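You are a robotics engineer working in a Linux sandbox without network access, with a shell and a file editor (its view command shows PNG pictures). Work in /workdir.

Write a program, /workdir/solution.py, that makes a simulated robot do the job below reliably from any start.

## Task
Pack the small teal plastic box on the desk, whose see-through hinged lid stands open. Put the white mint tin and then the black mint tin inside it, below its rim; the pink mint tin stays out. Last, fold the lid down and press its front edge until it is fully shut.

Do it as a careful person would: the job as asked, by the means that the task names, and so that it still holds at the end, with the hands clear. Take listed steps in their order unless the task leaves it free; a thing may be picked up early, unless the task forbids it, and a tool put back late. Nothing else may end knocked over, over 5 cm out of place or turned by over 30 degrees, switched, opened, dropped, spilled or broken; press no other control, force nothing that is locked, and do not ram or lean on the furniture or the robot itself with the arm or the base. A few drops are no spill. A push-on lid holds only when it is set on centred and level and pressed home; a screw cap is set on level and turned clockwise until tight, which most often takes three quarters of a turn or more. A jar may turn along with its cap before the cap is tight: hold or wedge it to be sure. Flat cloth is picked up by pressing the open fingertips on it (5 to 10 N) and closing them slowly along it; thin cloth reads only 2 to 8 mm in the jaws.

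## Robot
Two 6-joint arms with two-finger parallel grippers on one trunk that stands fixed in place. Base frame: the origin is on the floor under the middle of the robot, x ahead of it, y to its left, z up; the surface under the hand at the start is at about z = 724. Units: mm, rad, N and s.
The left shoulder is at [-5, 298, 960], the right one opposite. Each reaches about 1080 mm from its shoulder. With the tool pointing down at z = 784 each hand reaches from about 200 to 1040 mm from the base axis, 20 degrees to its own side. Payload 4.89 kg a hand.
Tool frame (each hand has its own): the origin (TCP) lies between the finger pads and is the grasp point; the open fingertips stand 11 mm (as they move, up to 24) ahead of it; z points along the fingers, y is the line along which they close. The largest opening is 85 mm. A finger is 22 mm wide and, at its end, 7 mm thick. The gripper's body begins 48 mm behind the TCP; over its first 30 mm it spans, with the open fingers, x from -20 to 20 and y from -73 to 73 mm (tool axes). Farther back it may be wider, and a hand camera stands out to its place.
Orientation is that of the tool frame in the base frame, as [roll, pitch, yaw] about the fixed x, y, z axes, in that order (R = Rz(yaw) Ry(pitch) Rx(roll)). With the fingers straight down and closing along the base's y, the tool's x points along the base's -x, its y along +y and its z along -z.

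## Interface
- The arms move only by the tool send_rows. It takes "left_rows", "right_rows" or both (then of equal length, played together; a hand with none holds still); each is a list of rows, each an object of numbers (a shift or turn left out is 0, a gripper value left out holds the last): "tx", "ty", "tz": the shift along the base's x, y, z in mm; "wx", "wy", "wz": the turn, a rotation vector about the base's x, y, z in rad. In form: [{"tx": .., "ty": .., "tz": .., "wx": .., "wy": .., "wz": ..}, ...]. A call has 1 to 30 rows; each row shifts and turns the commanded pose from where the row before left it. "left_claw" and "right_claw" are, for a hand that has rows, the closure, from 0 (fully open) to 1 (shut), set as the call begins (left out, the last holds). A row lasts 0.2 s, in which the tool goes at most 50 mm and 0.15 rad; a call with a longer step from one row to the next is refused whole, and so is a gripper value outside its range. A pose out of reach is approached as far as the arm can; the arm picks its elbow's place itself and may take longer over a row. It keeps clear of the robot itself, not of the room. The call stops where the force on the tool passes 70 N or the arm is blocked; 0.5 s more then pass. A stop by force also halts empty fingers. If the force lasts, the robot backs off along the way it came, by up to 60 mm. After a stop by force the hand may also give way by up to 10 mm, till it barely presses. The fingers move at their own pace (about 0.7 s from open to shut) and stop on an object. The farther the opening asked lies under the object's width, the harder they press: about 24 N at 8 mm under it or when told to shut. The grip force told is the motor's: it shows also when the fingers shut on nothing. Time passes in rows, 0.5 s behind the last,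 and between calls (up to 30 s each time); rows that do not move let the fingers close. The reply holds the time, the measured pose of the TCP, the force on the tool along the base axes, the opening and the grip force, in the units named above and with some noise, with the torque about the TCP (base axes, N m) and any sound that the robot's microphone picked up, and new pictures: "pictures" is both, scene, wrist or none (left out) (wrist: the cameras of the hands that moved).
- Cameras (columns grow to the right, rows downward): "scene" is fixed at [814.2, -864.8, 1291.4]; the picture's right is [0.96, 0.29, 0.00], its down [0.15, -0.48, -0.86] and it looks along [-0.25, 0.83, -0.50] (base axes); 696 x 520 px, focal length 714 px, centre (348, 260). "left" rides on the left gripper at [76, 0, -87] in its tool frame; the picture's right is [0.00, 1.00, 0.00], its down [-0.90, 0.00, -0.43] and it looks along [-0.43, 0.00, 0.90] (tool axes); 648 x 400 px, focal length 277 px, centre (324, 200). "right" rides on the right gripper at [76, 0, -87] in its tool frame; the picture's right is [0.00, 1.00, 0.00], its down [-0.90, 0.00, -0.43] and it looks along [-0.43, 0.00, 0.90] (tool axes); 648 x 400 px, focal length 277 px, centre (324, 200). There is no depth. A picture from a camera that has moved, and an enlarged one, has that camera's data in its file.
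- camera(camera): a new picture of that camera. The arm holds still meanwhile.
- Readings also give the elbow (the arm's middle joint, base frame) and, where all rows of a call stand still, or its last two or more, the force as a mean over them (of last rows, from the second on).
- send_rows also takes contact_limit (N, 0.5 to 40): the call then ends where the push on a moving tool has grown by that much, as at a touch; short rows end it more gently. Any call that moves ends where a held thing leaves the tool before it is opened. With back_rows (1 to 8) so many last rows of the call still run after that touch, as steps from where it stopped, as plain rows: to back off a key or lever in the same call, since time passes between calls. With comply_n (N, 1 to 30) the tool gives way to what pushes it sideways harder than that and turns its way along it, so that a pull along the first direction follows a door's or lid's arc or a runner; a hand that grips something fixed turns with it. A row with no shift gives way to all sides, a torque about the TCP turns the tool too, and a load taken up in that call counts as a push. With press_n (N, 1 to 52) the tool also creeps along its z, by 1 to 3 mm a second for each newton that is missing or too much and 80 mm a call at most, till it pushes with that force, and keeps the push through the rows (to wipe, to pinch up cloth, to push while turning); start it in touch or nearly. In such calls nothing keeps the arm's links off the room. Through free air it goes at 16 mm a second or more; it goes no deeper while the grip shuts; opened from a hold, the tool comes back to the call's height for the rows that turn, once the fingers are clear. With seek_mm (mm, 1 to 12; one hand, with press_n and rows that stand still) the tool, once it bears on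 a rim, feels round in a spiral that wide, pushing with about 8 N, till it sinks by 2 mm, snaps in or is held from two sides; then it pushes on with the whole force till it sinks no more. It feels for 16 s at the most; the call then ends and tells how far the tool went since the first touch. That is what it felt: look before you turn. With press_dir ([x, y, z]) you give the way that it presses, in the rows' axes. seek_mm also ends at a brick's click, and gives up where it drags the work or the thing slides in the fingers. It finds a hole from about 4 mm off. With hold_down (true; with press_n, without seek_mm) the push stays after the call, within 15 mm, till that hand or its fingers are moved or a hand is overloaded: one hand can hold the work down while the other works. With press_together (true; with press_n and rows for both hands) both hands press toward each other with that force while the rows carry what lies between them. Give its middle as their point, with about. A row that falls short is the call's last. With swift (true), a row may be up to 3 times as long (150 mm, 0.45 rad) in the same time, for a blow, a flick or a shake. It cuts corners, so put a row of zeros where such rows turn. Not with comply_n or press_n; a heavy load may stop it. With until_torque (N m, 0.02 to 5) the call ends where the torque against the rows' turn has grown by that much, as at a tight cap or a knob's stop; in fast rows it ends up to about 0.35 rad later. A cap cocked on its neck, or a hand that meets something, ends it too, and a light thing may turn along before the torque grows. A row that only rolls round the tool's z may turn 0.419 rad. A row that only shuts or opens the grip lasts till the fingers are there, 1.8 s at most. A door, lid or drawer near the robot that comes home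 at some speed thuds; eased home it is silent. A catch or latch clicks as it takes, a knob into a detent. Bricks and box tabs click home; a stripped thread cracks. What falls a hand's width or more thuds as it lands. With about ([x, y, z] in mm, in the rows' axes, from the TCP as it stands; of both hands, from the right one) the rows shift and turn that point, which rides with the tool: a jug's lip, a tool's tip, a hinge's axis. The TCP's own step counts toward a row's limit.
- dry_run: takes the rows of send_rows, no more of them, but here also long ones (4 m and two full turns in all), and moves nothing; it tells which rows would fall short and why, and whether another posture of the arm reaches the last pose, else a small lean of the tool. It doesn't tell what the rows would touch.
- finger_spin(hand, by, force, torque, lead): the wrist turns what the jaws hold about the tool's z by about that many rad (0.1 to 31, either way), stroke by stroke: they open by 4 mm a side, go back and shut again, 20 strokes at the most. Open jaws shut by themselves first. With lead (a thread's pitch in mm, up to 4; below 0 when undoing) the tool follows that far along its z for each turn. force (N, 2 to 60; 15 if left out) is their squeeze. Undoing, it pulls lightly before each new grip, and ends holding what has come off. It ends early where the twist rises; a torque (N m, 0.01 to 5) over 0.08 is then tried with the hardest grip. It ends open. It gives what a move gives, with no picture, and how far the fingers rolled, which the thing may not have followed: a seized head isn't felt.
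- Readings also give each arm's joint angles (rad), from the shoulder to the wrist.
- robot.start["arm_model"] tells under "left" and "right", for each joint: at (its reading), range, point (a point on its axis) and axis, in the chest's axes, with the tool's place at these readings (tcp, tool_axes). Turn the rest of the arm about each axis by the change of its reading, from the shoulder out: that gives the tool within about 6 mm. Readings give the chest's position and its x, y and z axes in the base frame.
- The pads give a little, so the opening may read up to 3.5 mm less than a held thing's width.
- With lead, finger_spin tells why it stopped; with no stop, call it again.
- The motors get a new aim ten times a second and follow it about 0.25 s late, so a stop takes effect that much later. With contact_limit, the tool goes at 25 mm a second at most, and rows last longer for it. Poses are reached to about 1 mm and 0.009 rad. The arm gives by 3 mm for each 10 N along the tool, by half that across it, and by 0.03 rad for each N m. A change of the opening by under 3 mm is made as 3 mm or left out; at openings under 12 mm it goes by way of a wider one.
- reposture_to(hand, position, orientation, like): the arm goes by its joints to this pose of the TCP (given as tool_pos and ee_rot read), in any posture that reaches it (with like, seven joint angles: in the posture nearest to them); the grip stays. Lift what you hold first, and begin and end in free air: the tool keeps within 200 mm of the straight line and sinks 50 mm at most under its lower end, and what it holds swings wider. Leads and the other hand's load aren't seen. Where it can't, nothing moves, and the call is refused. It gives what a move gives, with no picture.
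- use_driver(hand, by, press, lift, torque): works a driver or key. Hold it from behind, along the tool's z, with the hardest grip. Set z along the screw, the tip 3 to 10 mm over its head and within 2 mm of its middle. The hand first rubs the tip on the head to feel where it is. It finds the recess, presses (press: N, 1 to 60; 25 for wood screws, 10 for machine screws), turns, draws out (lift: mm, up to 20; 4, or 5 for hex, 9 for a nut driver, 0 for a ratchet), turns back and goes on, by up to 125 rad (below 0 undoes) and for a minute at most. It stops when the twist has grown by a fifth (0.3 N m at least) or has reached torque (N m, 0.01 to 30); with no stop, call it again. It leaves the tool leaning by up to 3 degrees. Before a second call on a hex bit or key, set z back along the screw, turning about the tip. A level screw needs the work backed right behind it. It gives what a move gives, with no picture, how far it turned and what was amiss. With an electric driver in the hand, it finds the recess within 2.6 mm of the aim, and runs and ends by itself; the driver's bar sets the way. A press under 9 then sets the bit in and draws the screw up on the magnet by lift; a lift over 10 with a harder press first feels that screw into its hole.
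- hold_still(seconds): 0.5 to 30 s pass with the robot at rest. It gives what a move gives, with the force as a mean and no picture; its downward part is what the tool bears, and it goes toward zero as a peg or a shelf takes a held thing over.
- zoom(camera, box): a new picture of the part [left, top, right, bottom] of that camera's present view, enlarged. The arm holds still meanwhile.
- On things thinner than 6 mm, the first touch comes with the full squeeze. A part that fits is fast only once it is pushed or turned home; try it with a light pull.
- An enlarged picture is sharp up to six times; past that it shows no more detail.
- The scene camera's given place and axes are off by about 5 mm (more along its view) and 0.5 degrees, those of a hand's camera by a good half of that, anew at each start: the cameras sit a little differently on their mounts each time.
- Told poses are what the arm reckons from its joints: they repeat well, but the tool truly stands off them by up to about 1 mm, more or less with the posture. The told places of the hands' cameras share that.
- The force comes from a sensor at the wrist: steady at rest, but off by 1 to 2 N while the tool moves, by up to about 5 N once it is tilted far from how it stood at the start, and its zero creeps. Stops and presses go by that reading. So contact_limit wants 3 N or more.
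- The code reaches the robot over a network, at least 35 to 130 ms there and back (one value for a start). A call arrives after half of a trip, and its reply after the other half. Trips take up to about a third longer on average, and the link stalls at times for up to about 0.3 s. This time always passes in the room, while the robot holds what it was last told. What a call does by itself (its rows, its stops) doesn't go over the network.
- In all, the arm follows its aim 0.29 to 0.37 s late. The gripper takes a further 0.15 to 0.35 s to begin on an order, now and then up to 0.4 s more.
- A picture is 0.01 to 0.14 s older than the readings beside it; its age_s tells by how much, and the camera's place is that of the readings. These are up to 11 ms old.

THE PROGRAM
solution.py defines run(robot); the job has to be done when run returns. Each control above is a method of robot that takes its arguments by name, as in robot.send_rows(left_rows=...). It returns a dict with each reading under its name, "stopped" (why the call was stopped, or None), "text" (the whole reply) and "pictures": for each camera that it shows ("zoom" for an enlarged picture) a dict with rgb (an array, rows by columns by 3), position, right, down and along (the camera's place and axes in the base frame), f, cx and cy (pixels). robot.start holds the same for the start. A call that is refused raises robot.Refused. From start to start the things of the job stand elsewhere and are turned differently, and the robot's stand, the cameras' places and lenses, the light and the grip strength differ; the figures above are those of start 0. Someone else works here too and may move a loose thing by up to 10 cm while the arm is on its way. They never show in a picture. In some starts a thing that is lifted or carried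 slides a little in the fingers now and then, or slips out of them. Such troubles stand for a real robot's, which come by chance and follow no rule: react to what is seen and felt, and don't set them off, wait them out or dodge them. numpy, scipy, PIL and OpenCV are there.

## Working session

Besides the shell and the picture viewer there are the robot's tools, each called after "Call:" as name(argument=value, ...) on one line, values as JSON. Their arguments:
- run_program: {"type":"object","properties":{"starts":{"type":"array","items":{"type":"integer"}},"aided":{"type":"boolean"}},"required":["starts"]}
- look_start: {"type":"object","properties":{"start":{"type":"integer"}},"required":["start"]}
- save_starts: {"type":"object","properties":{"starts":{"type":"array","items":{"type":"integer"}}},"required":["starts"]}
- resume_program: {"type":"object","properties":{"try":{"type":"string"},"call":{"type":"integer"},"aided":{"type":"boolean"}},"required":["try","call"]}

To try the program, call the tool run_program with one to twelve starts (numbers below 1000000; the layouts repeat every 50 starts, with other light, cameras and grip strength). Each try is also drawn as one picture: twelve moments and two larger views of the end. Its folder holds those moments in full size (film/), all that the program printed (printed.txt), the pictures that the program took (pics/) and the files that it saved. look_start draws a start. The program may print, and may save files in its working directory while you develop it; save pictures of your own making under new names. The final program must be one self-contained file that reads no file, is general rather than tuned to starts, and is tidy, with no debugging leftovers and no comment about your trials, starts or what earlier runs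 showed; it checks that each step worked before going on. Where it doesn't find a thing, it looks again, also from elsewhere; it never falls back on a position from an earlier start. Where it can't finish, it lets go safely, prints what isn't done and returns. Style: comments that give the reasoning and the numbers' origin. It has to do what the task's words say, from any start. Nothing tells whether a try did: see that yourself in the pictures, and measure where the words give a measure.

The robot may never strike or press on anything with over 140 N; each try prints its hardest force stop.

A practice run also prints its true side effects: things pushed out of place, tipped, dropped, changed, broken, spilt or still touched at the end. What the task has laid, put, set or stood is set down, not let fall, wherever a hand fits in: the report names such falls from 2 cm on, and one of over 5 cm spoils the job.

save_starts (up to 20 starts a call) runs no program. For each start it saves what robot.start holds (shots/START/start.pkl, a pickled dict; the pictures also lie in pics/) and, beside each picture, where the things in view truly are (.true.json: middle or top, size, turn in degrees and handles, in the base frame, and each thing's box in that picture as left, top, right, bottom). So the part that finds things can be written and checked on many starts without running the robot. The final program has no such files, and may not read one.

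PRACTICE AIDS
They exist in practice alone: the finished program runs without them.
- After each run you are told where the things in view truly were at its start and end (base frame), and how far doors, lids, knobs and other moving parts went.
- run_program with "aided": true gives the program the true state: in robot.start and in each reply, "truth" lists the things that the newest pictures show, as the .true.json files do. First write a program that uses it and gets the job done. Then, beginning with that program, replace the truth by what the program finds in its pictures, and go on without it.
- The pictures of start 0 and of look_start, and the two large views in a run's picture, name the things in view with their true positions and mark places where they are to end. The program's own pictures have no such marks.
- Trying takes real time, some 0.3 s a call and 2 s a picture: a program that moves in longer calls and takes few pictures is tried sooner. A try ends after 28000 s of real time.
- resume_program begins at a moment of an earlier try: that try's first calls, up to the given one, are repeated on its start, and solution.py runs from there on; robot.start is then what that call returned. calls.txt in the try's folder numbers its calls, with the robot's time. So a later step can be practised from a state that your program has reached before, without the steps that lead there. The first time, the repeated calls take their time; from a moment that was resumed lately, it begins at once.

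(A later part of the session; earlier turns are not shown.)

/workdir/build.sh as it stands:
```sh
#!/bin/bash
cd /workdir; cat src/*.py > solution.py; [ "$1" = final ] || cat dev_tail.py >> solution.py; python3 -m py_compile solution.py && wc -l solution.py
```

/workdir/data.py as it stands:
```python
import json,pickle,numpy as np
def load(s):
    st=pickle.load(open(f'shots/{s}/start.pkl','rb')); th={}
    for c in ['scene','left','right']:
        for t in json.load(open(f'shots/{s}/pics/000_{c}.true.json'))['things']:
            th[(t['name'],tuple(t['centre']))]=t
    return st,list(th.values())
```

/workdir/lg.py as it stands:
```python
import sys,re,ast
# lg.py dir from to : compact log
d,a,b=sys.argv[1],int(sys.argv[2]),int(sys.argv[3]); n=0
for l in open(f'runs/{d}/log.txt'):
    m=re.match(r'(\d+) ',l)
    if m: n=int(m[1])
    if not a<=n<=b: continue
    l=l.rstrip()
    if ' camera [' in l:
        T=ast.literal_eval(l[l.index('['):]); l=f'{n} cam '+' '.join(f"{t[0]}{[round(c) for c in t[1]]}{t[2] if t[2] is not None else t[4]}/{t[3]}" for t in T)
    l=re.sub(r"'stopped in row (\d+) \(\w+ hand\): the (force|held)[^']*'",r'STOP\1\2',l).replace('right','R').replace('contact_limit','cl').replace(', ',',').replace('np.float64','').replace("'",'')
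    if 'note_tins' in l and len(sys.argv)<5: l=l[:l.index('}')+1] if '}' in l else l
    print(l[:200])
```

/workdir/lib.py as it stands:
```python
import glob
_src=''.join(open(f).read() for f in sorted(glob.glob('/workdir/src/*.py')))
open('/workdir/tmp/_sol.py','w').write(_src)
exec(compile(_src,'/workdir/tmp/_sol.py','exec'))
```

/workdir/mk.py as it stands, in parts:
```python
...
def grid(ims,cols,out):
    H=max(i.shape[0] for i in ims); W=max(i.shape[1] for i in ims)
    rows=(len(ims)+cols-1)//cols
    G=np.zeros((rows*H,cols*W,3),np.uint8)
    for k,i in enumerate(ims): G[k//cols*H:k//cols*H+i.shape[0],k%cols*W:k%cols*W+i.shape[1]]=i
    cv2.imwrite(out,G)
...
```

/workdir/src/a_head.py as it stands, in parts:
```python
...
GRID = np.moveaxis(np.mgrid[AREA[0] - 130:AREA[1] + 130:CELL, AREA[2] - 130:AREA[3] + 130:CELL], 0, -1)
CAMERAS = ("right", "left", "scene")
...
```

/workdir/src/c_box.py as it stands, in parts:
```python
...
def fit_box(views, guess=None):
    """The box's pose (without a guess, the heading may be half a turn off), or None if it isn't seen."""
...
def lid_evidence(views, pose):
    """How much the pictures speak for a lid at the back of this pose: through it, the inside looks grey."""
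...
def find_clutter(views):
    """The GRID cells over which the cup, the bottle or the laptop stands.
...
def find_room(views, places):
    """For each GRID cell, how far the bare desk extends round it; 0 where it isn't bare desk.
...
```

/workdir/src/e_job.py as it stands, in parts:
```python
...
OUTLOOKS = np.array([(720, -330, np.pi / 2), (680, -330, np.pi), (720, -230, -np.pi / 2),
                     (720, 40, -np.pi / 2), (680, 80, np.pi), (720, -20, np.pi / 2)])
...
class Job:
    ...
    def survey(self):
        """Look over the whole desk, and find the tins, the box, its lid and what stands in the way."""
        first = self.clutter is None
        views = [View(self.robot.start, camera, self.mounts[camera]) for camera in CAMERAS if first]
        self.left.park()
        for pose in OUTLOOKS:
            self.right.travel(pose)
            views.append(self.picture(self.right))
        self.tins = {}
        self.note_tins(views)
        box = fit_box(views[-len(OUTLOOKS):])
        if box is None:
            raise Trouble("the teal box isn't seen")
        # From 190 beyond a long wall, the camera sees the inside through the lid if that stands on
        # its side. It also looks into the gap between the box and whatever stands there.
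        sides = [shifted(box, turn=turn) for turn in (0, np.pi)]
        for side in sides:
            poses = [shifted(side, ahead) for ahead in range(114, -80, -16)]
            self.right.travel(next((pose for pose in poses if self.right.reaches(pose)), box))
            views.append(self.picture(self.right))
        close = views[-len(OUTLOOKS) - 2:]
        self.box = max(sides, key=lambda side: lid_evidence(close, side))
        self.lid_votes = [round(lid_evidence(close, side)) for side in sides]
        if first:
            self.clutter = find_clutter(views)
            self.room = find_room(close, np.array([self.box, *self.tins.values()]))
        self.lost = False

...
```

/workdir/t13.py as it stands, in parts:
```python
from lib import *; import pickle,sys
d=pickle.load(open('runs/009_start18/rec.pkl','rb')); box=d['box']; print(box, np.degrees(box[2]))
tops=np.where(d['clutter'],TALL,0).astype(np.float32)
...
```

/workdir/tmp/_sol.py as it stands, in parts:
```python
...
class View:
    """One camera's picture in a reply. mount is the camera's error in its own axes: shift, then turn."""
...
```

```bash
cd /workdir && python3 - <<'E'
def sub(f,a,b):
    s=open(f).read(); assert s.count(a)==1,(f,a[:50],s.count(a)); open(f,'w').write(s.replace(a,b))
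E='src/e_job.py'
sub(E,"fit_box(views[-len(OUTLOOKS):])","fit_box(views[-len(OUTLOOKS):], self.box)")
sub(E,"        self.box = max(sides, key=lambda side: lid_evidence(close, side))\n","        self.box = box if self.packed else max(sides, key=lambda side: lid_evidence(close, side))\n")
E
./build.sh; cat t10.py | head -40; time python3 t10.py 2>&1 | tail -45 | cut -c1-160
```

```text
983 solution.py
from lib import *; from data import load; import pickle,time,sys; from mk import grid
LL=pickle.load(open('tmp/layouts.pkl','rb'))
class R:
    Refused=KeyError
def make(s):
    r=R(); r.start=load(s)[0]; j=Job(r); L=LL[s]; j.box=L['box'].copy(); j.lid=np.radians(100); j.tins={k:v.copy() for k,v in L['tins'].items()}
    g=GRID-L['off']; x,y=g[...,0],g[...,1]
    j.clutter=(np.hypot(x-760,y+500)<37)|(np.hypot(x-660,y-220)<49)|((x>872)&(abs(y+40)<163))
    bare=(x>600)&(x<830)&(np.hypot(x-760,y+500)>40)&(y<150)&(np.hypot(*(GRID-j.box[:2]).transpose(2,0,1))>70)
    for t in j.tins.values(): bare&=np.hypot(*(GRID-t[:2]).transpose(2,0,1))>42
    j.room=2*ndimage.distance_transform_edt(bare); j.room*=j.room>12; j.ground=[600+L['off'][0]+25]
    return j
def plan(j,colour,ims,tag):
    out=[]
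    for h in (j.right,j.left): h.go=lambda st,step=0,h=h:(out.append(np.array(st)),setattr(h,'aim',np.array(st)[-1])); h.width=lambda:100
    for it in range(2):
        tin=j.tins[colour]
        try: grip,place=j.plan(colour)
        except Trouble as t: print(tag,'FAIL',t); return
        grip.hand.aim=np.array([*grip.hand.unwound(grip.hand_at(tin)),743,grip.lean]); del j.tins[colour]
        t0=time.time(); j.carry(grip,shifted(j.box,4) if place is None else grip.hand_at(place)); r=out[-1]
        ln=np.linalg.norm(np.diff(r[:,:2],axis=0),axis=1).sum()
        if place is not None or r[:,3].max()>806 or r[:,0].min()<j.ground[0]-25:
            print(tag,grip.hand.side,np.round(grip[1:],1),'place',None if place is None else place.round(1),'from',tin.round(1),'len',round(ln),'rows',len(r),'turn',round(r[-1,2]-r[0,2],1),'maxz',round(r[:,3].max()),'minx',round(r[:,0].min()-j.ground[0]),round(time.time()-t0,2))
            m=cv2.cvtColor(np.clip((j.tops(2)-700)*1.2,0,255).astype(np.uint8),cv2.COLOR_GRAY2BGR)
            c=lambda p:(int((p[1]-GRID[0,0,1])/2),int((p[0]-GRID[0,0,0])/2))
            for q in r: cv2.line(m,c(q),c(shifted(q,40)),(0,255,0) if q[3]<806 else (0,0,255),1); cv2.circle(m,c(q),2,(255,255,0),-1)
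            cv2.putText(m,str(tag),(90,80),0,.6,(255,255,255)); ims.append(m[60:300,80:500])
        if place is None: return
        j.tins[colour]=place
if __name__=='__main__':
    ims=[]
    for s in range(40):
        j=make(s)
        for colour in ('white','black'): plan(j,colour,ims,(s,colour))
    grid(ims[:20],4,'tmp/a.png')
Traceback (most recent call last):
  File "/workdir/t10.py", line 35, in <module>
    for colour in ('white','black'): plan(j,colour,ims,(s,colour))
                                     ~~~~^^^^^^^^^^^^^^^^^^^^^^^^^
  File "/workdir/t10.py", line 21, in plan
    t0=time.time(); j.carry(grip,shifted(j.box,4) if place is None else grip.hand_at(place)); r=out[-1]
                    ~~~~~~~^^^^^^^^^^^^^^^^^^^^^^^^^^^^^^^^^^^^^^^^^^^^^^^^^^^^^^^^^^^^^^^^^
  File "/workdir/tmp/_sol.py", line 732, in carry
    raise Trouble("the tin slipped out of the fingers")
lib.Trouble: the tin slipped out of the fingers
real	0m0.665s
user	0m0.730s
sys	0m0.120s
```

```bash
cd /workdir && sed -i 's/h.width=lambda:100/h.holds=lambda w:True; h.hang=20/' t10.py && time python3 t10.py 2>&1 | tail -45 | cut -c1-160
```

```text
(0, 'white') right [-1.6  0.  11.   0.1] place None from [ 6.9e+02 -3.0e+01  6.0e-01] len 455 rows 25 turn -0.4 maxz 831 minx 50 0.05
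(3, 'black') right [ 1.6  8.  11.   0.4] place [ 734.  -106.     4.7] from [ 789.  -202.     4.6] len 120 rows 8 turn 0.1 maxz 835 minx 67 0.03
(14, 'white') right [-1.6  0.  11.   0.1] place None from [ 7.05e+02  1.11e+02 -6.00e-01] len 542 rows 29 turn 0.3 maxz 831 minx 16 0.04
(17, 'white') right [ 1.6  0.  11.   0.1] place None from [623.   74.    3.3] len 532 rows 27 turn 0.2 maxz 884 minx -2 0.04
(17, 'black') right [ 1.6  0.  11.   0.1] place None from [706.  -42.    3.3] len 367 rows 20 turn 0.1 maxz 884 minx 81 0.03
(19, 'white') right [-1.6  0.  11.   0.1] place None from [648.  49.   0.] len 369 rows 21 turn 0.8 maxz 847 minx 23 0.08
(23, 'white') left [ 0.  0. 11.  0.] place [702.   86.    3.1] from [779.  135.    3.1] len 96 rows 7 turn 0.0 maxz 770 minx 27 0.03
(29, 'white') right [ 1.6  0.  11.   0.1] place None from [633.  -15.    4.4] len 567 rows 31 turn -0.7 maxz 829 minx 8 0.06
(31, 'black') right [ 0.   8.  11.   0.3] place [ 654.  -282.     2.6] from [ 694.  -201.     2.9] len 95 rows 7 turn -0.3 maxz 770 minx 22 0.03
(33, 'white') right [ 1.6  0.  11.   0.1] place None from [627.  127.    3.1] len 664 rows 34 turn 0.6 maxz 849 minx 2 0.07
(33, 'black') right [ 1.6  0.  11.   0.1] place None from [691.  -42.    3.6] len 315 rows 17 turn 0.2 maxz 855 minx 66 0.03
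real	0m9.086s
user	0m9.001s
sys	0m0.353s
```

Call:
run_program(starts=[23,18,31,14,19,29,33,7], aided=true)

```text
start 23: the program ran to its end; ended at 140 s after 76 calls; force stops 0; side effects: none; picture: runs/010_start23/film.png
truly, at the start (base frame, mm): mint tin middle [779.0, 135.0, 732.0], turned 90.0 degrees; buttons box middle [816.0, -270.0, 745.0], turned 173.0 degrees; mint tin middle [774.0, -16.0, 732.0], turned -148.0 degrees; buttons box lid middle [811.0, -315.0, 808.0], turned to 100.0 degrees (shut 0.0, open 110.0); cup lid middle [710.0, 320.0, 894.0], turned 180.0 degrees; takeaway cup middle [710.0, 320.0, 805.0], turned 180.0 degrees; bottle cap middle [810.0, -400.0, 876.0], turned 180.0 degrees; drinking bottle middle [810.0, -400.0, 806.0], turned 180.0 degrees; small card box middle [820.0, 350.0, 767.0], turned -150.0 degrees; mint tin middle [870.0, 100.0, 732.0], turned -160.0 degrees
truly, at the end (base frame, mm): mint tin middle [817.0, -266.0, 736.0], turned 83.0 degrees; buttons box middle [817.0, -270.0, 745.0], turned 173.0 degrees; mint tin middle [818.0, -267.0, 750.0], turned -97.0 degrees; buttons box lid middle [817.0, -266.0, 767.0], turned to -0.0 degrees (shut 0.0, open 110.0); bottle cap middle [810.0, -400.0, 876.0], turned -180.0 degrees; drinking bottle middle [810.0, -400.0, 806.0], turned -180.0 degrees; computer mouse middle [980.0, -200.0, 746.0], turned -160.0 degrees; mouse mat middle [990.0, -230.0, 726.0], turned -176.0 degrees; portable speaker volume dial middle [940.0, -468.0, 796.0], turned to 0.0 degrees (shut 0.0, open 180.0); portable speaker middle [980.0, -465.0, 754.0], turned -175.0 degrees; cup lid middle [710.0, 320.0, 894.0], turned 180.0 degrees; portable speaker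 power button middle [1040.0, -460.0, 786.0], slid to -0.0 (shut 0.0, open 2.0); lens rinse bottle middle [1140.0, -380.0, 807.0], turned -100.0 degrees; laptop lid middle [1036.0, 60.0, 859.0], turned to -0.0 degrees (shut 0.0, open 115.0); laptop middle [1037.0, 60.0, 848.0], turned -90.0 degrees; takeaway cup middle [710.0, 320.0, 805.0], turned 180.0 degrees
truly, parts that move: buttons box lid turns from 0 (shut) to 110 (open) degrees: 100 at the start, -0 to 100 on the way, -0 at the end; portable speaker volume dial turns from 0 (shut) to 180 (open) degrees: 0 at the start, 0 to 0 on the way, 0 at the end; portable speaker power button slides from 0 (shut) to 2 (open) mm: -0 at the start, -0 to -0 on the way, -0 at the end; hair clip jaw turns from 0 (shut) to 30 (open) degrees: -0 at the start, -0 to -0 on the way, -0 at the end; laptop lid turns from 0 (shut) to 115 (open) degrees: -0 at the start, -0 to -0 on the way, -0 at the end; desk lamp power button slides from 0 (shut) to 2 (open) mm: -0 at the start, -0 to -0 on the way, -0 at the end
Trying again: stopped in row 3 (right hand): the force on the tool changed by as much as was asked; the commanded pose now lies on the row's line, as far along as the tool got
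Done: both tins are in the box and its lid is shut.

start 18: the program ran to its end; ended at 138 s after 73 calls; force stops 0; side effects: none; picture: runs/010_start18/film.png
truly, at the start (base frame, mm): mint tin middle [695.0, 35.0, 732.0], turned 52.0 degrees; buttons box middle [724.0, -365.0, 745.0], turned 20.0 degrees; mint tin middle [775.0, -70.0, 732.0], turned -160.0 degrees; buttons box lid middle [709.0, -323.0, 808.0], turned to 100.0 degrees (shut 0.0, open 110.0); cup lid middle [710.0, 220.0, 894.0], turned 180.0 degrees; takeaway cup middle [710.0, 220.0, 805.0], turned 180.0 degrees; bottle cap middle [810.0, -500.0, 876.0], turned 180.0 degrees; drinking bottle middle [810.0, -500.0, 806.0], turned 180.0 degrees; small card box middle [820.0, 250.0, 767.0], turned -150.0 degrees; mint tin middle [870.0, 0.0, 732.0], turned -160.0 degrees
truly, at the end (base frame, mm): mint tin middle [725.0, -366.0, 736.0], turned 109.0 degrees; buttons box middle [724.0, -365.0, 745.0], turned 20.0 degrees; mint tin middle [726.0, -363.0, 750.0], turned -65.0 degrees; buttons box lid middle [726.0, -368.0, 767.0], turned to -0.0 degrees (shut 0.0, open 110.0); bottle cap middle [810.0, -500.0, 876.0], turned 180.0 degrees; drinking bottle middle [810.0, -500.0, 806.0], turned 180.0 degrees; computer mouse middle [980.0, -300.0, 746.0], turned -160.0 degrees; mouse mat middle [990.0, -330.0, 726.0], turned -176.0 degrees; portable speaker middle [980.0, -565.0, 754.0], turned -175.0 degrees; portable speaker power button middle [1040.0, -560.0, 786.0], slid to -0.0 (shut 0.0, open 2.0); cup lid middle [710.0, 220.0, 894.0], turned 180.0 degrees; takeaway cup middle [710.0, 220.0, 805.0], turned 180.0 degrees
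truly, parts that move: buttons box lid turns from 0 (shut) to 110 (open) degrees: 100 at the start, -0 to 100 on the way, -0 at the end; portable speaker power button slides from 0 (shut) to 2 (open) mm: -0 at the start, -0 to -0 on the way, -0 at the end; laptop lid turns from 0 (shut) to 115 (open) degrees: -0 at the start, -0 to -0 on the way, -0 at the end; hair clip jaw turns from 0 (shut) to 30 (open) degrees: -0 at the start, -0 to -0 on the way, -0 at the end; desk lamp power button slides from 0 (shut) to 2 (open) mm: -0 at the start, -0 to -0 on the way, -0 at the end
Trying again: the white tin is no longer where it lay
Trying again: stopped in row 10 (right hand): the held thing left the tool; the commanded pose is now the measured one
Trying again: stopped in row 30 (right hand): the held thing left the tool; the commanded pose is now the measured one
Done: both tins are in the box and its lid is shut.

start 31: the program ran to its end; ended at 87 s after 49 calls; force stops 0; side effects: none; picture: runs/010_start31/film.png
truly, at the start (base frame, mm): mint tin middle [644.0, 80.0, 732.0], turned 70.0 degrees; buttons box middle [791.0, -180.0, 745.0], turned 93.0 degrees; mint tin middle [694.0, -201.0, 732.0], turned 75.0 degrees; buttons box lid middle [746.0, -183.0, 808.0], turned to 100.0 degrees (shut 0.0, open 110.0); cup lid middle [660.0, 270.0, 894.0], turned 180.0 degrees; takeaway cup middle [660.0, 270.0, 805.0], turned 180.0 degrees; bottle cap middle [760.0, -450.0, 876.0], turned 180.0 degrees; drinking bottle middle [760.0, -450.0, 806.0], turned 180.0 degrees; small card box middle [770.0, 300.0, 767.0], turned -150.0 degrees; mint tin middle [820.0, 50.0, 732.0], turned -160.0 degrees; desk lamp head middle [950.0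, 285.0, 1045.0], turned to 48.0 degrees (shut 0.0, open 60.0); portable speaker volume dial middle [890.0, -519.0, 796.0], turned to 0.0 degrees (shut 0.0, open 180.0)
truly, at the end (base frame, mm): mint tin middle [844.0, 36.0, 746.0], turned 173.0 degrees; buttons box middle [791.0, -180.0, 745.0], turned 93.0 degrees; mint tin middle [694.0, -201.0, 732.0], turned 75.0 degrees; buttons box lid middle [746.0, -183.0, 808.0], turned to 100.0 degrees (shut 0.0, open 110.0); bottle cap middle [760.0, -450.0, 876.0], turned 180.0 degrees; computer mouse middle [950.0, -228.0, 746.0], turned 173.0 degrees; mouse mat middle [940.0, -280.0, 726.0], turned -176.0 degrees; drinking bottle middle [760.0, -450.0, 806.0], turned 180.0 degrees; laptop lid middle [993.0, 15.0, 859.0], turned to -0.0 degrees (shut 0.0, open 115.0); mint tin middle [820.0, 50.0, 732.0], turned -160.0 degrees; laptop middle [995.0, 15.0, 848.0], turned -90.0 degrees; laptop stand middle [989.0, 16.0, 789.0], turned -91.0 degrees; cup lid middle [660.0, 270.0, 894.0], turned 180.0 degrees; takeaway cup middle [660.0, 270.0, 805.0], turned 180.0 degrees; portable speaker middle [930.0, -515.0, 754.0], turned -175.0 degrees
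truly, parts that move: buttons box lid turns from 0 (shut) to 110 (open) degrees: 100 at the start, 100 to 100 on the way, 100 at the end; desk lamp head turns from 0 (shut) to 60 (open) degrees: 48 at the start, 48 to 48 on the way, 48 at the end; portable speaker volume dial turns from 0 (shut) to 180 (open) degrees: 0 at the start, 0 to 0 on the way, 0 at the end; portable speaker power button slides from 0 (shut) to 2 (open) mm: -0 at the start, -0 to -0 on the way, -0 at the end; hair clip jaw turns from 0 (shut) to 30 (open) degrees: -0 at the start, -0 to -0 on the way, -0 at the end; laptop lid turns from 0 (shut) to 115 (open) degrees: -0 at the start, -0 to -0 on the way, -0 at the end; desk lamp power button slides from 0 (shut) to 2 (open) mm: -0 at the start, -0 to -0 on the way, -0 at the end
Trying again: the right hand fell short of its aim
Trying again: the right hand fell short of its aim
Trying again: the right hand fell short of its aim
Trying again: the right hand fell short of its aim
Trying again: the right hand fell short of its aim
Trying again: the right hand fell short of its aim
Trying again: the right hand fell short of its aim
Trying again: the right hand fell short of its aim
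Trying again: no hand can get at the white tin
Trying again: no hand can get at the white tin
Trying again: no hand can get at the white tin
Trying again: no hand can get at the white tin
Not done: the white tin could not be put into the box. In the box: no tin. The lid isn't shut.

start 14: the program ran to its end; ended at 110 s after 57 calls; force stops 0; side effects: none; picture: runs/010_start14/film.png
truly, at the start (base frame, mm): mint tin middle [705.0, 111.0, 732.0], turned -124.0 degrees; buttons box middle [647.0, -58.0, 745.0], turned -19.0 degrees; mint tin middle [773.0, -146.0, 732.0], turned 73.0 degrees; buttons box lid middle [661.0, -16.0, 808.0], turned to 100.0 degrees (shut 0.0, open 110.0); cup lid middle [660.0, 270.0, 894.0], turned 180.0 degrees; takeaway cup middle [660.0, 270.0, 805.0], turned 180.0 degrees; bottle cap middle [760.0, -450.0, 876.0], turned 180.0 degrees; small card box middle [770.0, 300.0, 767.0], turned -150.0 degrees; desk lamp head middle [950.0, 285.0, 1045.0], turned to 48.0 degrees (shut 0.0, open 60.0); drinking bottle middle [760.0, -450.0, 806.0], turned 180.0 degrees; mint tin middle [820.0, 50.0, 732.0], turned -160.0 degrees; desk lamp power button middle [935.0, 285.0, 746.0], slid to -0.0 (shut 0.0, open 2.0); desk lamp middle [980.0, 285.0, 912.0], turned -90.0 degrees; laptop lid middle [986.0, 10.0, 859.0], turned to -0.0 degrees (shut 0.0, open 115.0); laptop middle [987.0, 10.0, 848.0], turned -90.0 degrees; laptop stand middle [979.0, 10.0, 789.0], turned -90.0 degrees
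truly, at the end (base frame, mm): mint tin middle [645.0, -61.0, 736.0], turned -108.0 degrees; buttons box middle [647.0, -58.0, 745.0], turned -19.0 degrees; mint tin middle [645.0, -62.0, 750.0], turned 72.0 degrees; buttons box lid middle [645.0, -62.0, 767.0], turned to -0.0 degrees (shut 0.0, open 110.0); mint tin middle [820.0, 50.0, 732.0], turned -160.0 degrees; cup lid middle [660.0, 270.0, 894.0], turned 180.0 degrees; laptop lid middle [986.0, 10.0, 859.0], turned to -0.0 degrees (shut 0.0, open 115.0); laptop middle [987.0, 10.0, 848.0], turned -90.0 degrees; laptop stand middle [979.0, 10.0, 789.0], turned -90.0 degrees; takeaway cup middle [660.0, 270.0, 805.0], turned 180.0 degrees; computer mouse middle [930.0, -250.0, 746.0], turned -160.0 degrees; mouse mat middle [940.0, -280.0, 726.0], turned -176.0 degrees; small card box middle [770.0, 300.0, 767.0], turned -150.0 degrees
truly, parts that move: buttons box lid turns from 0 (shut) to 110 (open) degrees: 100 at the start, -0 to 100 on the way, -0 at the end; desk lamp head turns from 0 (shut) to 60 (open) degrees: 48 at the start, 48 to 48 on the way, 48 at the end; desk lamp power button slides from 0 (shut) to 2 (open) mm: -0 at the start, -0 to -0 on the way, -0 at the end; laptop lid turns from 0 (shut) to 115 (open) degrees: -0 at the start, -0 to -0 on the way, -0 at the end; hair clip jaw turns from 0 (shut) to 30 (open) degrees: -0 at the start, -0 to -0 on the way, -0 at the end; portable speaker power button slides from 0 (shut) to 2 (open) mm: -0 at the start, -0 to -0 on the way, -0 at the end
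Done: both tins are in the box and its lid is shut.

start 19: the program ran to its end; ended at 130 s after 65 calls; force stops 0; side effects: none; picture: runs/010_start19/film.png
truly, at the start (base frame, mm): mint tin middle [648.0, 49.0, 732.0], turned -89.0 degrees; buttons box middle [724.0, -235.0, 745.0], turned 44.0 degrees; mint tin middle [735.0, -47.0, 732.0], turned 24.0 degrees; buttons box lid middle [693.0, -203.0, 808.0], turned to 100.0 degrees (shut 0.0, open 110.0); cup lid middle [660.0, 220.0, 894.0], turned 180.0 degrees; bottle cap middle [760.0, -500.0, 876.0], turned 180.0 degrees; takeaway cup middle [660.0, 220.0, 805.0], turned 180.0 degrees; drinking bottle middle [760.0, -500.0, 806.0], turned 180.0 degrees; small card box middle [770.0, 250.0, 767.0], turned -150.0 degrees; mint tin middle [820.0, 0.0, 732.0], turned -160.0 degrees; portable speaker volume dial middle [890.0, -568.0, 796.0], turned to 0.0 degrees (shut 0.0, open 180.0)
truly, at the end (base frame, mm): mint tin middle [727.0, -238.0, 736.0], turned -46.0 degrees; buttons box middle [724.0, -235.0, 745.0], turned 44.0 degrees; mint tin middle [726.0, -238.0, 750.0], turned 134.0 degrees; buttons box lid middle [727.0, -238.0, 767.0], turned to -0.0 degrees (shut 0.0, open 110.0); bottle cap middle [760.0, -500.0, 876.0], turned 180.0 degrees; computer mouse middle [930.0, -300.0, 746.0], turned -160.0 degrees; drinking bottle middle [760.0, -500.0, 806.0], turned 180.0 degrees; mouse mat middle [940.0, -330.0, 726.0], turned -176.0 degrees; laptop lid middle [987.0, -40.0, 859.0], turned to -0.0 degrees (shut 0.0, open 115.0); laptop middle [988.0, -40.0, 848.0], turned -89.0 degrees; mint tin middle [820.0, 0.0, 732.0], turned -160.0 degrees; laptop stand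 middle [979.0, -40.0, 789.0], turned -90.0 degrees; cup lid middle [660.0, 220.0, 894.0], turned 180.0 degrees; takeaway cup middle [660.0, 220.0, 805.0], turned 180.0 degrees; portable speaker middle [930.0, -565.0, 754.0], turned -175.0 degrees; portable speaker power button middle [990.0, -560.0, 786.0], slid to -0.0 (shut 0.0, open 2.0)
truly, parts that move: buttons box lid turns from 0 (shut) to 110 (open) degrees: 100 at the start, -0 to 100 on the way, -0 at the end; portable speaker volume dial turns from 0 (shut) to 180 (open) degrees: 0 at the start, 0 to 0 on the way, 0 at the end; portable speaker power button slides from 0 (shut) to 2 (open) mm: -0 at the start, -0 to -0 on the way, -0 at the end; laptop lid turns from 0 (shut) to 115 (open) degrees: -0 at the start, -0 to -0 on the way, -0 at the end; hair clip jaw turns from 0 (shut) to 30 (open) degrees: -0 at the start, -0 to -0 on the way, -0 at the end; desk lamp power button slides from 0 (shut) to 2 (open) mm: -0 at the start, -0 to -0 on the way, -0 at the end
Trying again: the hand met something on its way down to the white tin
Done: both tins are in the box and its lid is shut.

start 29: the program ran to its end; ended at 124 s after 60 calls; force stops 0; side effects: none; picture: runs/010_start29/film.png
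truly, at the start (base frame, mm): mint tin middle [633.0, -15.0, 732.0], turned 161.0 degrees; buttons box middle [722.0, -329.0, 745.0], turned 31.0 degrees; mint tin middle [681.0, -198.0, 732.0], turned 46.0 degrees; buttons box lid middle [698.0, -291.0, 808.0], turned to 100.0 degrees (shut 0.0, open 110.0); cup lid middle [660.0, 220.0, 894.0], turned 180.0 degrees; bottle cap middle [760.0, -500.0, 876.0], turned 180.0 degrees; takeaway cup middle [660.0, 220.0, 805.0], turned 180.0 degrees; drinking bottle middle [760.0, -500.0, 806.0], turned 180.0 degrees; mint tin middle [820.0, 0.0, 732.0], turned -160.0 degrees
truly, at the end (base frame, mm): mint tin middle [724.0, -331.0, 736.0], turned 121.0 degrees; buttons box middle [722.0, -329.0, 745.0], turned 32.0 degrees; mint tin middle [724.0, -331.0, 750.0], turned -59.0 degrees; buttons box lid middle [724.0, -332.0, 767.0], turned to -0.0 degrees (shut 0.0, open 110.0); bottle cap middle [760.0, -500.0, 876.0], turned 180.0 degrees; drinking bottle middle [760.0, -500.0, 806.0], turned 180.0 degrees; computer mouse middle [933.0, -301.0, 746.0], turned -149.0 degrees; mouse mat middle [940.0, -330.0, 726.0], turned -176.0 degrees; portable speaker volume dial middle [890.0, -568.0, 796.0], turned to 0.0 degrees (shut 0.0, open 180.0); portable speaker middle [930.0, -565.0, 754.0], turned -175.0 degrees; cup lid middle [660.0, 220.0, 894.0], turned 180.0 degrees; portable speaker power button middle [990.0, -560.0, 786.0], slid to -0.0 (shut 0.0, open 2.0); laptop lid middle [986.0, -40.0, 859.0], turned to -0.0 degrees (shut 0.0, open 115.0); laptop middle [987.0, -40.0, 848.0], turned -90.0 degrees; takeaway cup middle [660.0, 220.0, 805.0], turned 180.0 degrees; laptop stand middle [979.0, -40.0, 789.0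], turned -90.0 degrees
truly, parts that move: buttons box lid turns from 0 (shut) to 110 (open) degrees: 100 at the start, -0 to 100 on the way, -0 at the end; portable speaker volume dial turns from 0 (shut) to 180 (open) degrees: 0 at the start, 0 to 0 on the way, 0 at the end; portable speaker power button slides from 0 (shut) to 2 (open) mm: -0 at the start, -0 to -0 on the way, -0 at the end; laptop lid turns from 0 (shut) to 115 (open) degrees: -0 at the start, -0 to -0 on the way, -0 at the end; hair clip jaw turns from 0 (shut) to 30 (open) degrees: -0 at the start, -0 to -0 on the way, -0 at the end; desk lamp head turns from 0 (shut) to 60 (open) degrees: 48 at the start, 48 to 48 on the way, 48 at the end; desk lamp power button slides from 0 (shut) to 2 (open) mm: -0 at the start, -0 to -0 on the way, -0 at the end
Done: both tins are in the box and its lid is shut.

start 33: the program ran to its end; ended at 170 s after 89 calls; force stops 0; side effects: none; picture: runs/010_start33/film.png
truly, at the start (base frame, mm): mint tin middle [627.0, 127.0, 732.0], turned 87.0 degrees; buttons box middle [718.0, -257.0, 745.0], turned 34.0 degrees; mint tin middle [691.0, -42.0, 732.0], turned 115.0 degrees; buttons box lid middle [693.0, -220.0, 808.0], turned to 100.0 degrees (shut 0.0, open 110.0); bottle cap middle [760.0, -450.0, 876.0], turned 180.0 degrees; cup lid middle [660.0, 270.0, 894.0], turned 180.0 degrees; drinking bottle middle [760.0, -450.0, 806.0], turned 180.0 degrees; takeaway cup middle [660.0, 270.0, 805.0], turned 180.0 degrees; portable speaker volume dial middle [890.0, -519.0, 796.0], turned to 0.0 degrees (shut 0.0, open 180.0); small card box middle [770.0, 300.0, 767.0], turned -150.0 degrees; mint tin middle [820.0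, 50.0, 732.0], turned -160.0 degrees; hair clip jaw middle [750.0, -630.0, 732.0], turned to -0.0 degrees (shut 0.0, open 30.0); hair clip middle [750.0, -630.0, 728.0], turned 180.0 degrees; desk lamp head middle [950.0, 285.0, 1045.0], turned to 48.0 degrees (shut 0.0, open 60.0); portable speaker middle [930.0, -515.0, 754.0], turned -175.0 degrees
truly, at the end (base frame, mm): mint tin middle [720.0, -260.0, 736.0], turned 124.0 degrees; buttons box middle [718.0, -257.0, 745.0], turned 34.0 degrees; mint tin middle [719.0, -260.0, 750.0], turned 124.0 degrees; buttons box lid middle [720.0, -261.0, 767.0], turned to -0.0 degrees (shut 0.0, open 110.0); bottle cap middle [760.0, -450.0, 876.0], turned 180.0 degrees; drinking bottle middle [760.0, -450.0, 806.0], turned 180.0 degrees; computer mouse middle [934.0, -260.0, 746.0], turned -138.0 degrees; mouse mat middle [940.0, -280.0, 726.0], turned -176.0 degrees; portable speaker volume dial middle [890.0, -519.0, 796.0], turned to 0.0 degrees (shut 0.0, open 180.0); cup lid middle [660.0, 270.0, 894.0], turned 180.0 degrees; portable speaker middle [930.0, -515.0, 754.0], turned -175.0 degrees; portable speaker power button middle [990.0, -510.0, 786.0], slid to -0.0 (shut 0.0, open 2.0); takeaway cup middle [660.0, 270.0, 805.0], turned 180.0 degrees; laptop lid middle [1001.0, -2.0, 859.0], turned to -0.0 degrees (shut 0.0, open 115.0); laptop middle [1003.0, -2.0, 848.0], turned -81.0 degrees; laptop stand middle [992.0, -2.0, 789.0], turned -82.0 degrees
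truly, parts that move: buttons box lid turns from 0 (shut) to 110 (open) degrees: 100 at the start, 0 to 100 on the way, -0 at the end; portable speaker volume dial turns from 0 (shut) to 180 (open) degrees: 0 at the start, 0 to 0 on the way, 0 at the end; hair clip jaw turns from 0 (shut) to 30 (open) degrees: -0 at the start, -0 to -0 on the way, -0 at the end; desk lamp head turns from 0 (shut) to 60 (open) degrees: 48 at the start, 48 to 48 on the way, 48 at the end; portable speaker power button slides from 0 (shut) to 2 (open) mm: -0 at the start, -0 to -0 on the way, -0 at the end; laptop lid turns from 0 (shut) to 115 (open) degrees: -0 at the start, -0 to -0 on the way, -0 at the end; desk lamp power button slides from 0 (shut) to 2 (open) mm: -0 at the start, -0 to -0 on the way, -0 at the end
Trying again: the white tin is no longer where it lay
Trying again: stopped in row 10 (right hand): the held thing left the tool; the commanded pose is now the measured one
Done: both tins are in the box and its lid is shut.

start 7: the program ran to its end; ended at 110 s after 58 calls; force stops 0; side effects: none; picture: runs/010_start7/film.png
truly, at the start (base frame, mm): mint tin middle [639.0, 175.0, 732.0], turned 77.0 degrees; buttons box middle [741.0, -184.0, 745.0], turned -105.0 degrees; mint tin middle [638.0, 21.0, 732.0], turned -62.0 degrees; buttons box lid middle [784.0, -196.0, 808.0], turned to 100.0 degrees (shut 0.0, open 110.0); bottle cap middle [760.0, -400.0, 876.0], turned 180.0 degrees; cup lid middle [660.0, 320.0, 894.0], turned 180.0 degrees; drinking bottle middle [760.0, -400.0, 806.0], turned 180.0 degrees; takeaway cup middle [660.0, 320.0, 805.0], turned 180.0 degrees; portable speaker volume dial middle [890.0, -469.0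, 796.0], turned to 0.0 degrees (shut 0.0, open 180.0); hair clip jaw middle [750.0, -580.0, 732.0], turned to -0.0 degrees (shut 0.0, open 30.0); hair clip middle [750.0, -580.0, 728.0], turned 180.0 degrees; small card box middle [770.0, 350.0, 767.0], turned -150.0 degrees; portable speaker middle [930.0, -465.0, 754.0], turned -175.0 degrees; desk lamp head middle [950.0, 335.0, 1045.0], turned to 48.0 degrees (shut 0.0, open 60.0)
truly, at the end (base frame, mm): mint tin middle [738.0, -183.0, 736.0], turned -15.0 degrees; buttons box middle [741.0, -184.0, 745.0], turned -105.0 degrees; mint tin middle [737.0, -183.0, 750.0], turned -15.0 degrees; buttons box lid middle [737.0, -183.0, 767.0], turned to -0.0 degrees (shut 0.0, open 110.0); bottle cap middle [760.0, -400.0, 876.0], turned 180.0 degrees; drinking bottle middle [760.0, -400.0, 806.0], turned 180.0 degrees; computer mouse middle [930.0, -200.0, 746.0], turned -160.0 degrees; cup lid middle [660.0, 320.0, 894.0], turned 180.0 degrees; mouse mat middle [940.0, -230.0, 726.0], turned -176.0 degrees; mint tin middle [820.0, 100.0, 732.0], turned -160.0 degrees; takeaway cup middle [660.0, 320.0, 805.0], turned 180.0 degrees; laptop lid middle [986.0, 60.0, 859.0], turned to -0.0 degrees (shut 0.0, open 115.0); portable speaker volume dial middle [890.0, -469.0, 796.0], turned to 0.0 degrees (shut 0.0, open 180.0); laptop middle [987.0, 60.0, 848.0], turned -90.0 degrees; laptop stand middle [979.0, 60.0, 789.0], turned -90.0 degrees; portable speaker middle [930.0, -465.0, 754.0], turned -175.0 degrees
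truly, parts that move: buttons box lid turns from 0 (shut) to 110 (open) degrees: 100 at the start, -0 to 100 on the way, -0 at the end; portable speaker volume dial turns from 0 (shut) to 180 (open) degrees: 0 at the start, 0 to 0 on the way, 0 at the end; hair clip jaw turns from 0 (shut) to 30 (open) degrees: -0 at the start, -0 to -0 on the way, -0 at the end; desk lamp head turns from 0 (shut) to 60 (open) degrees: 48 at the start, 48 to 48 on the way, 48 at the end; portable speaker power button slides from 0 (shut) to 2 (open) mm: -0 at the start, -0 to -0 on the way, -0 at the end; laptop lid turns from 0 (shut) to 115 (open) degrees: -0 at the start, -0 to -0 on the way, -0 at the end; desk lamp power button slides from 0 (shut) to 2 (open) mm: -0 at the start, -0 to -0 on the way, -0 at the end
Done: both tins are in the box and its lid is shut.
```

```bash
cd /workdir && python3 lg.py 010_start31 13 36 | cut -c1-190; echo; python3 lg.py 010_start23 60 76 | cut -c1-170
```

```text
13 cam tin[644,80,732]70.0/0 box[791,-180,745]93.0/0 tin[694,-201,732]75.0/0 lid[746,-183,808]100.0/None tin[820,50,732]-160.0/0
  == note_tins ({black,pink,white}
14 R 30 {} t 29.8 [870.7,-145.6,949.5] [3.141,0.003,-0.869] F [0.0,-0.1,0.0] w 85.2 0.1 j6 -2.103
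15 R 7 {} t 31.9 [905.5,-174.7,949.9] [-3.141,0.004,0.028] F [-0.7,-0.4,0.8] w 85.2 0.0 j6 -3.039
16 cam tin[644,80,732]70.0/0 box[791,-180,745]93.0/0 tin[694,-201,732]75.0/0 lid[746,-183,808]100.0/None tin[820,50,732]-160.0/0
17 R 25 {} t 37.7 [678.0,-185.3,949.2] [-3.14,0.002,-3.102] F [-0.3,0.4,0.5] w 85.2 0.0 j6 0.12
18 cam tin[644,80,732]70.0/0 box[791,-180,745]93.0/0 tin[694,-201,732]75.0/0 lid[746,-183,808]100.0/None tin[820,50,732]-160.0/0
  == survey (box,[790.9,-181.0,2.3],lid,[183,-87],((0.54),np.int64(298),(0.0)),{R: ([0.0,-0.4,2.0],[-0.24,0.02,-0.03]),left: ([-1.8,-2.3,-0.1],[-0.05,-0.05,0.52]),scene: ([-1.4,-2.3,-0.9],[0
  == choose (white,(R,1.57,0.0,11.0,0.1))
19 R 14 {R_claw: 0.05} t 42.1 [643.8,80.0,824.4] [-3.14,0.101,-1.904] F [-0.3,-0.2,0.8] w 81.1 0.2 j6 -0.724
20 cam tin[644,80,732]70.0/0 box[791,-180,745]93.0/0 tin[694,-201,732]75.0/0 lid[746,-183,808]100.0/None tin[820,50,732]-160.0/0
  == note_tins ({pink,white}
21 R 1 {} t 43.4 [644.0,78.9,804.8] [-3.14,0.103,-1.913] F [-1.1,-0.3,0.4] w 81.1 0.0 j6 -0.716
22 R 19 {cl: 4.0} t 47.9 [644.6,79.5,738.2] [-3.141,0.101,-1.912] F [-0.3,-0.5,2.0] w 81.1 0.1 j6 -0.717 [STOP19force]
23 R 1 {} t 48.8 [644.4,79.3,743.5] [-3.14,0.103,-1.913] F [-0.7,-0.1,-0.5] w 81.1 0.0 j6 -0.716
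24 cam tin[644,80,732]70.0/0 box[791,-180,745]93.0/0 tin[694,-201,732]75.0/0 lid[746,-183,808]100.0/None tin[820,50,732]-160.0/0
  == note_tins ({white}
25 R 3 {R_claw: 0.32} t 50.8 [644.4,79.2,743.6] [3.141,0.108,-1.913] F [0.2,-0.6,0.6] w 70.1 31.9 j6 -0.717
26 R 30 {} t 57.7 [833.0,-284.1,768.2] [3.138,0.104,-1.108] F [-0.8,-0.8,0.3] w 70.1 32.0 j6 -2.061
27 R 16 {} t 61.0 [822.6,-219.8,794.5] [3.141,0.103,0.0] F [-0.4,-0.9,0.8] w 70.1 31.9 j6 -3.06 [R hand out of reach,approached as far as the arm can: row 13 (row 13: joint 6 at its ]
28 R 30 {} t 62.5 [832.7,-236.3,794.2] [3.129,0.108,-0.019] F [-0.4,-0.5,0.8] w 70.1 31.8 j6 -3.06 [R hand out of reach,approached as far as the arm can: row 3 (row 3: joint 6 at its en]
29 R 16 {} t 66.1 [834.8,35.9,794.2] [3.131,0.103,-0.018] F [0.1,-1.2,1.0] w 70.1 32.0 j6 -2.752 [R hand out of reach,approached as far as the arm can: row 14 (row 14: joint 3 at its ]
30 R 15 {cl: 4.0} t 67.6 [836.0,36.1,787.9] [3.131,0.101,-0.018] F [-0.6,0.0,1.7] w 70.1 32.1 j6 -2.752 [STOP5force]
31 R 3 {R_claw: 0.12} t 69.3 [835.3,35.5,787.9] [3.138,0.102,-0.015] F [0.0,0.1,1.1] w 75.6 0.1 j6 -2.756
32 R 5 {} t 70.4 [833.7,35.0,830.3] [3.14,0.094,-0.016] F [-0.4,0.1,0.5] w 75.6 0.1 j6 -2.756 [R hand out of reach,approached as far as the arm can: row 2 (row 2: joint 3 at its en]
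33 R 3 {} t 71.3 [831.8,33.5,849.4] [3.141,0.093,-0.016] F [-0.4,-0.4,0.3] w 75.6 0.0 j6 -2.756 [R hand out of reach,approached as far as the arm can: row 1 (row 1: joint 3 at its en]
  !! lies_in_box the R hand fell short of its aim
34 R 3 {} t 72.2 [830.3,33.1,871.7] [-3.138,0.082,-0.016] F [-0.6,-0.1,0.5] w 75.6 0.0 j6 -2.756 [R hand out of reach,approached as far as the arm can: row 1 (row 1: joint 3 at its en]
  !! lies_in_box the R hand fell short of its aim
35 R 2 {} t 73.2 [828.2,31.3,890.2] [-3.136,0.079,-0.016] F [-0.4,-0.7,0.2] w 75.6 0.1 j6 -2.756 [R hand out of reach,approached as far as the arm can: row 1 (row 1: joint 3 at its en]
  !! lies_in_box the R hand fell short of its aim
36 R 2 {} t 74.1 [826.8,30.9,901.2] [-3.135,0.075,-0.016] F [-0.7,-0.4,0.0] w 75.6 0.1 j6 -2.756 [R hand out of reach,approached as far as the arm can: row 1 (row 1: joint 3 at its en]
  !! lies_in_box the R hand fell short of its aim

60 R 4 {} t 111.5 [816.6,-267.4,793.8] [-3.14,0.108,1.45] F [0.1,0.0,-0.8] w 72.8 0.0 j6 1.751
61 R 4 {} t 113.0 [816.6,-267.3,949.9] [3.138,0.107,1.45] F [-0.1,0.1,-0.8] w 72.8 0.0 j6 1.751
62 R 1 {} t 113.9 [811.5,-305.9,949.1] [3.138,0.0,1.449] F [0.1,0.0,-0.6] w 72.8 0.1 j6 1.665
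63 cam tin[817,-267,736]83.0/0 box[817,-270,745]173.0/0 tin[817,-267,750]-97.0/0 lid[811,-315,808]100.0/None
  == follow_box ([816.5,-270.5,83.0],[1.0,125.0,0.0])
  == note_tins (set(),{pink: [870.9,99.0,-70.2]}
  == lies_in_box (black,np.True_)
64 R 4 {R_claw: 1.0} t 115.8 [790.5,-356.9,885.9] [3.14,-0.002,1.45] F [0.3,-0.4,0.1] w 0.0 34.2 j6 1.593
65 R 17 {cl: 10.0} t 117.6 [791.4,-356.3,871.5] [3.136,0.0,1.45] F [-0.3,-0.6,1.2] w 0.0 34.3 j6 1.593 [STOP3force]
  !! press_lid stopped in row 3 (R hand): the force on the tool changed by as much as was asked; the commanded pose now lies on the rows line,as far along as the tool got
66 R 2 {} t 118.7 [790.9,-356.6,949.0] [-3.136,0.002,1.45] F [0.3,-0.1,-0.7] w 0.0 34.2 j6 1.595
67 R 2 {R_claw: 0.0} t 120.4 [812.0,-305.3,949.4] [-3.139,-0.002,1.449] F [0.1,-0.8,-0.5] w 85.2 0.0 j6 1.665
68 cam tin[817,-267,736]83.0/0 box[817,-270,745]173.0/0 tin[817,-267,750]-97.0/0 lid[811,-315,808]100.0/None
  == follow_box ([816.4,-270.3,82.8],[1.0,124.0,0.0])
69 R 7 {R_claw: 1.0} t 122.6 [790.3,-358.4,885.1] [-3.138,-0.004,1.97] F [0.5,-0.5,-0.1] w 0.0 25.9 j6 1.072
70 R 17 {cl: 10.0} t 130.3 [803.8,-248.9,805.0] [3.14,0.003,1.969] F [0.0,-0.3,0.3] w 0.0 26.6 j6 1.223
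71 R 5 {cl: 4.0} t 131.8 [803.8,-249.0,796.5] [3.14,0.003,1.969] F [0.1,-0.1,1.7] w 0.0 32.1 j6 1.222 [STOP5force]
72 R 6 {press_n: 15} t 133.8 [804.1,-248.6,794.3] [3.138,0.002,1.971] F [-3.0,-1.0,12.9] w 0.0 31.7 j6 1.222
73 R 6 {press_n: 26} t 135.7 [804.0,-248.6,793.1] [3.138,0.005,1.97] F [-6.7,-1.5,25.8] w 0.0 32.2 j6 1.222 [heard: click]
74 R 2 {} t 136.8 [803.8,-249.0,798.3] [-3.14,-0.003,1.971] F [0.4,-0.2,-0.6] w 0.0 26.5 j6 1.22
75 R 3 {cl: 4.0} t 138.1 [803.9,-248.9,793.6] [-3.14,-0.003,1.971] F [0.3,-0.5,1.2] w 0.0 32.4 j6 1.22 [STOP3force]
  == press_lid ((796.5),(793.6),True,26)
76 R 4 {} t 139.6 [803.4,-248.8,949.8] [-3.14,-0.003,1.971] F [0.2,-0.5,0.0] w 0.0 26.1 j6 1.22
cpu 5.283609903
```

View /workdir/runs/010_start31/film.png

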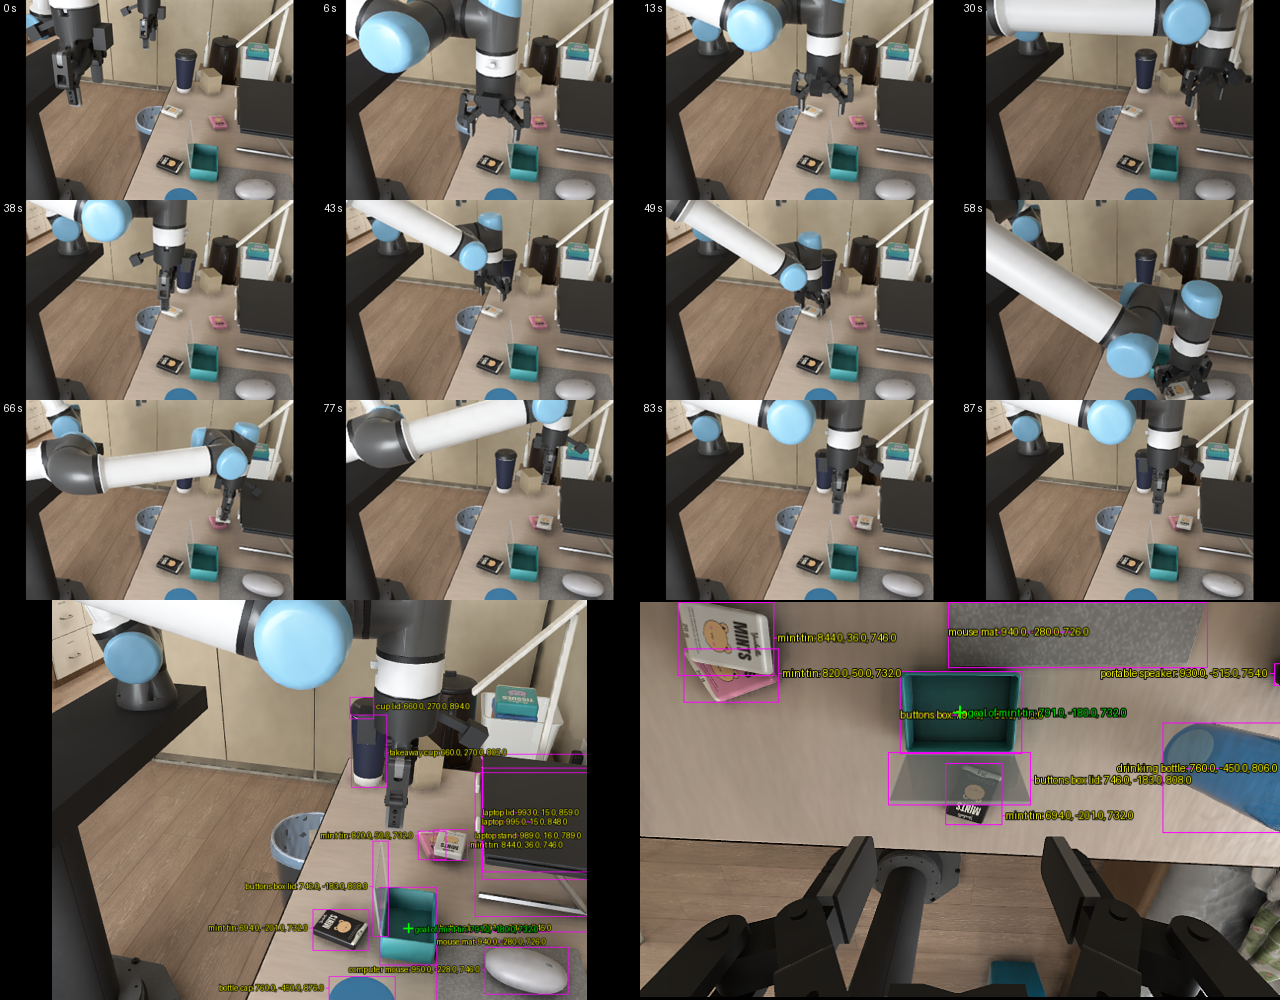

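```bash
cd /workdir && cat > t14.py <<'E'
from lib import *; import pickle,sys,glob,re; from mk import grid
def get(d):
    R=pickle.load(open(d+'/rec.pkl','rb')); rec=R['rec']; m=R['mounts']
    views=[View(rec[0][1],c,m[c]) for c in CAMERAS]+[View(r,'right',m['right']) for n,r in rec[1:9]]
    th={}
    for n,r in rec[::-1]:
        for t in (r.get('truth') or []):
            if n=='start' or n<20: th[(t['name'],) if t['name']!='mint tin' else (t['name'],tuple(t['centre']))]=t
    return R,views,list(th.values())
c=lambda x,y:(int((y-GRID[0,0,1])/2),int((x-GRID[0,0,0])/2))
def draw(m,th):
    for t in th:
        x,y=t['centre'][:2]; n=t['name']
        r={'drinking bottle':34,'takeaway cup':46,'small card box':50,'computer mouse':45,'mint tin':35,'buttons box':50}.get(n)
        if r: cv2.circle(m,c(x,y),r//2,(0,0,255),1)
        if n=='laptop': cv2.rectangle(m,c(x-110,y-160),c(x+110,y+160),(0,0,255),1)
    return m
if __name__=='__main__':
    ims=[]
    for d in sys.argv[1:]:
        R,views,th=get(d)
        clutter=find_clutter(views); room=find_room(views[3:],np.array([t['centre'] for t in th if t['name'] in('mint tin','buttons box')]))
        m=np.zeros(GRID.shape[:2]+(3,),np.uint8); m[room>0]=(60,130,60); m[clutter]=255
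        cv2.putText(m,d[-7:],(10,20),0,.6,(255,255,0)); ims.append(draw(m,th)[40:,20:])
    grid(ims,3,'tmp/a.png')
E
python3 t14.py runs/010_start{33,31,29,19,23,7}; python3 - <<'E'
from data import *
seen={}
for s in range(40):
    for t in load(s)[1]:
        if s in (0,19,29,2,5): seen.setdefault(t['name'],(s,t['centre'],t.get('size')))
for k,v in seen.items(): print(k,v)
E
```

```text
mint tin (0, [690.0, -30.0, 732.0], [50.0, 70.0, 14.0])
buttons box (0, [674.0, -328.0, 745.0], [110.0, 75.0, 40.0])
buttons box lid (0, [663.0, -284.0, 808.0], None)
bottle cap (0, [760.0, -500.0, 876.0], [62.0, 62.0, 30.0])
cup lid (0, [660.0, 220.0, 894.0], [92.0, 92.0, 18.0])
drinking bottle (0, [760.0, -500.0, 806.0], [68.0, 68.0, 163.0])
takeaway cup (0, [660.0, 220.0, 805.0], [86.0, 84.0, 160.0])
hair clip jaw (0, [751.0, -680.0, 732.0], None)
portable speaker volume dial (0, [890.0, -568.0, 796.0], None)
hair clip (0, [750.0, -680.0, 728.0], [18.0, 12.0, 7.0])
small card box (0, [770.0, 250.0, 767.0], [60.0, 85.0, 85.0])
portable speaker (2, [930.0, -465.0, 754.0], [190.0, 55.0, 58.0])
portable speaker power button (2, [990.0, -460.0, 786.0], None)
desk lamp head (2, [949.0, 335.0, 1045.0], None)
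computer mouse (5, [930.0, -250.0, 746.0], [105.0, 62.0, 36.0])
```

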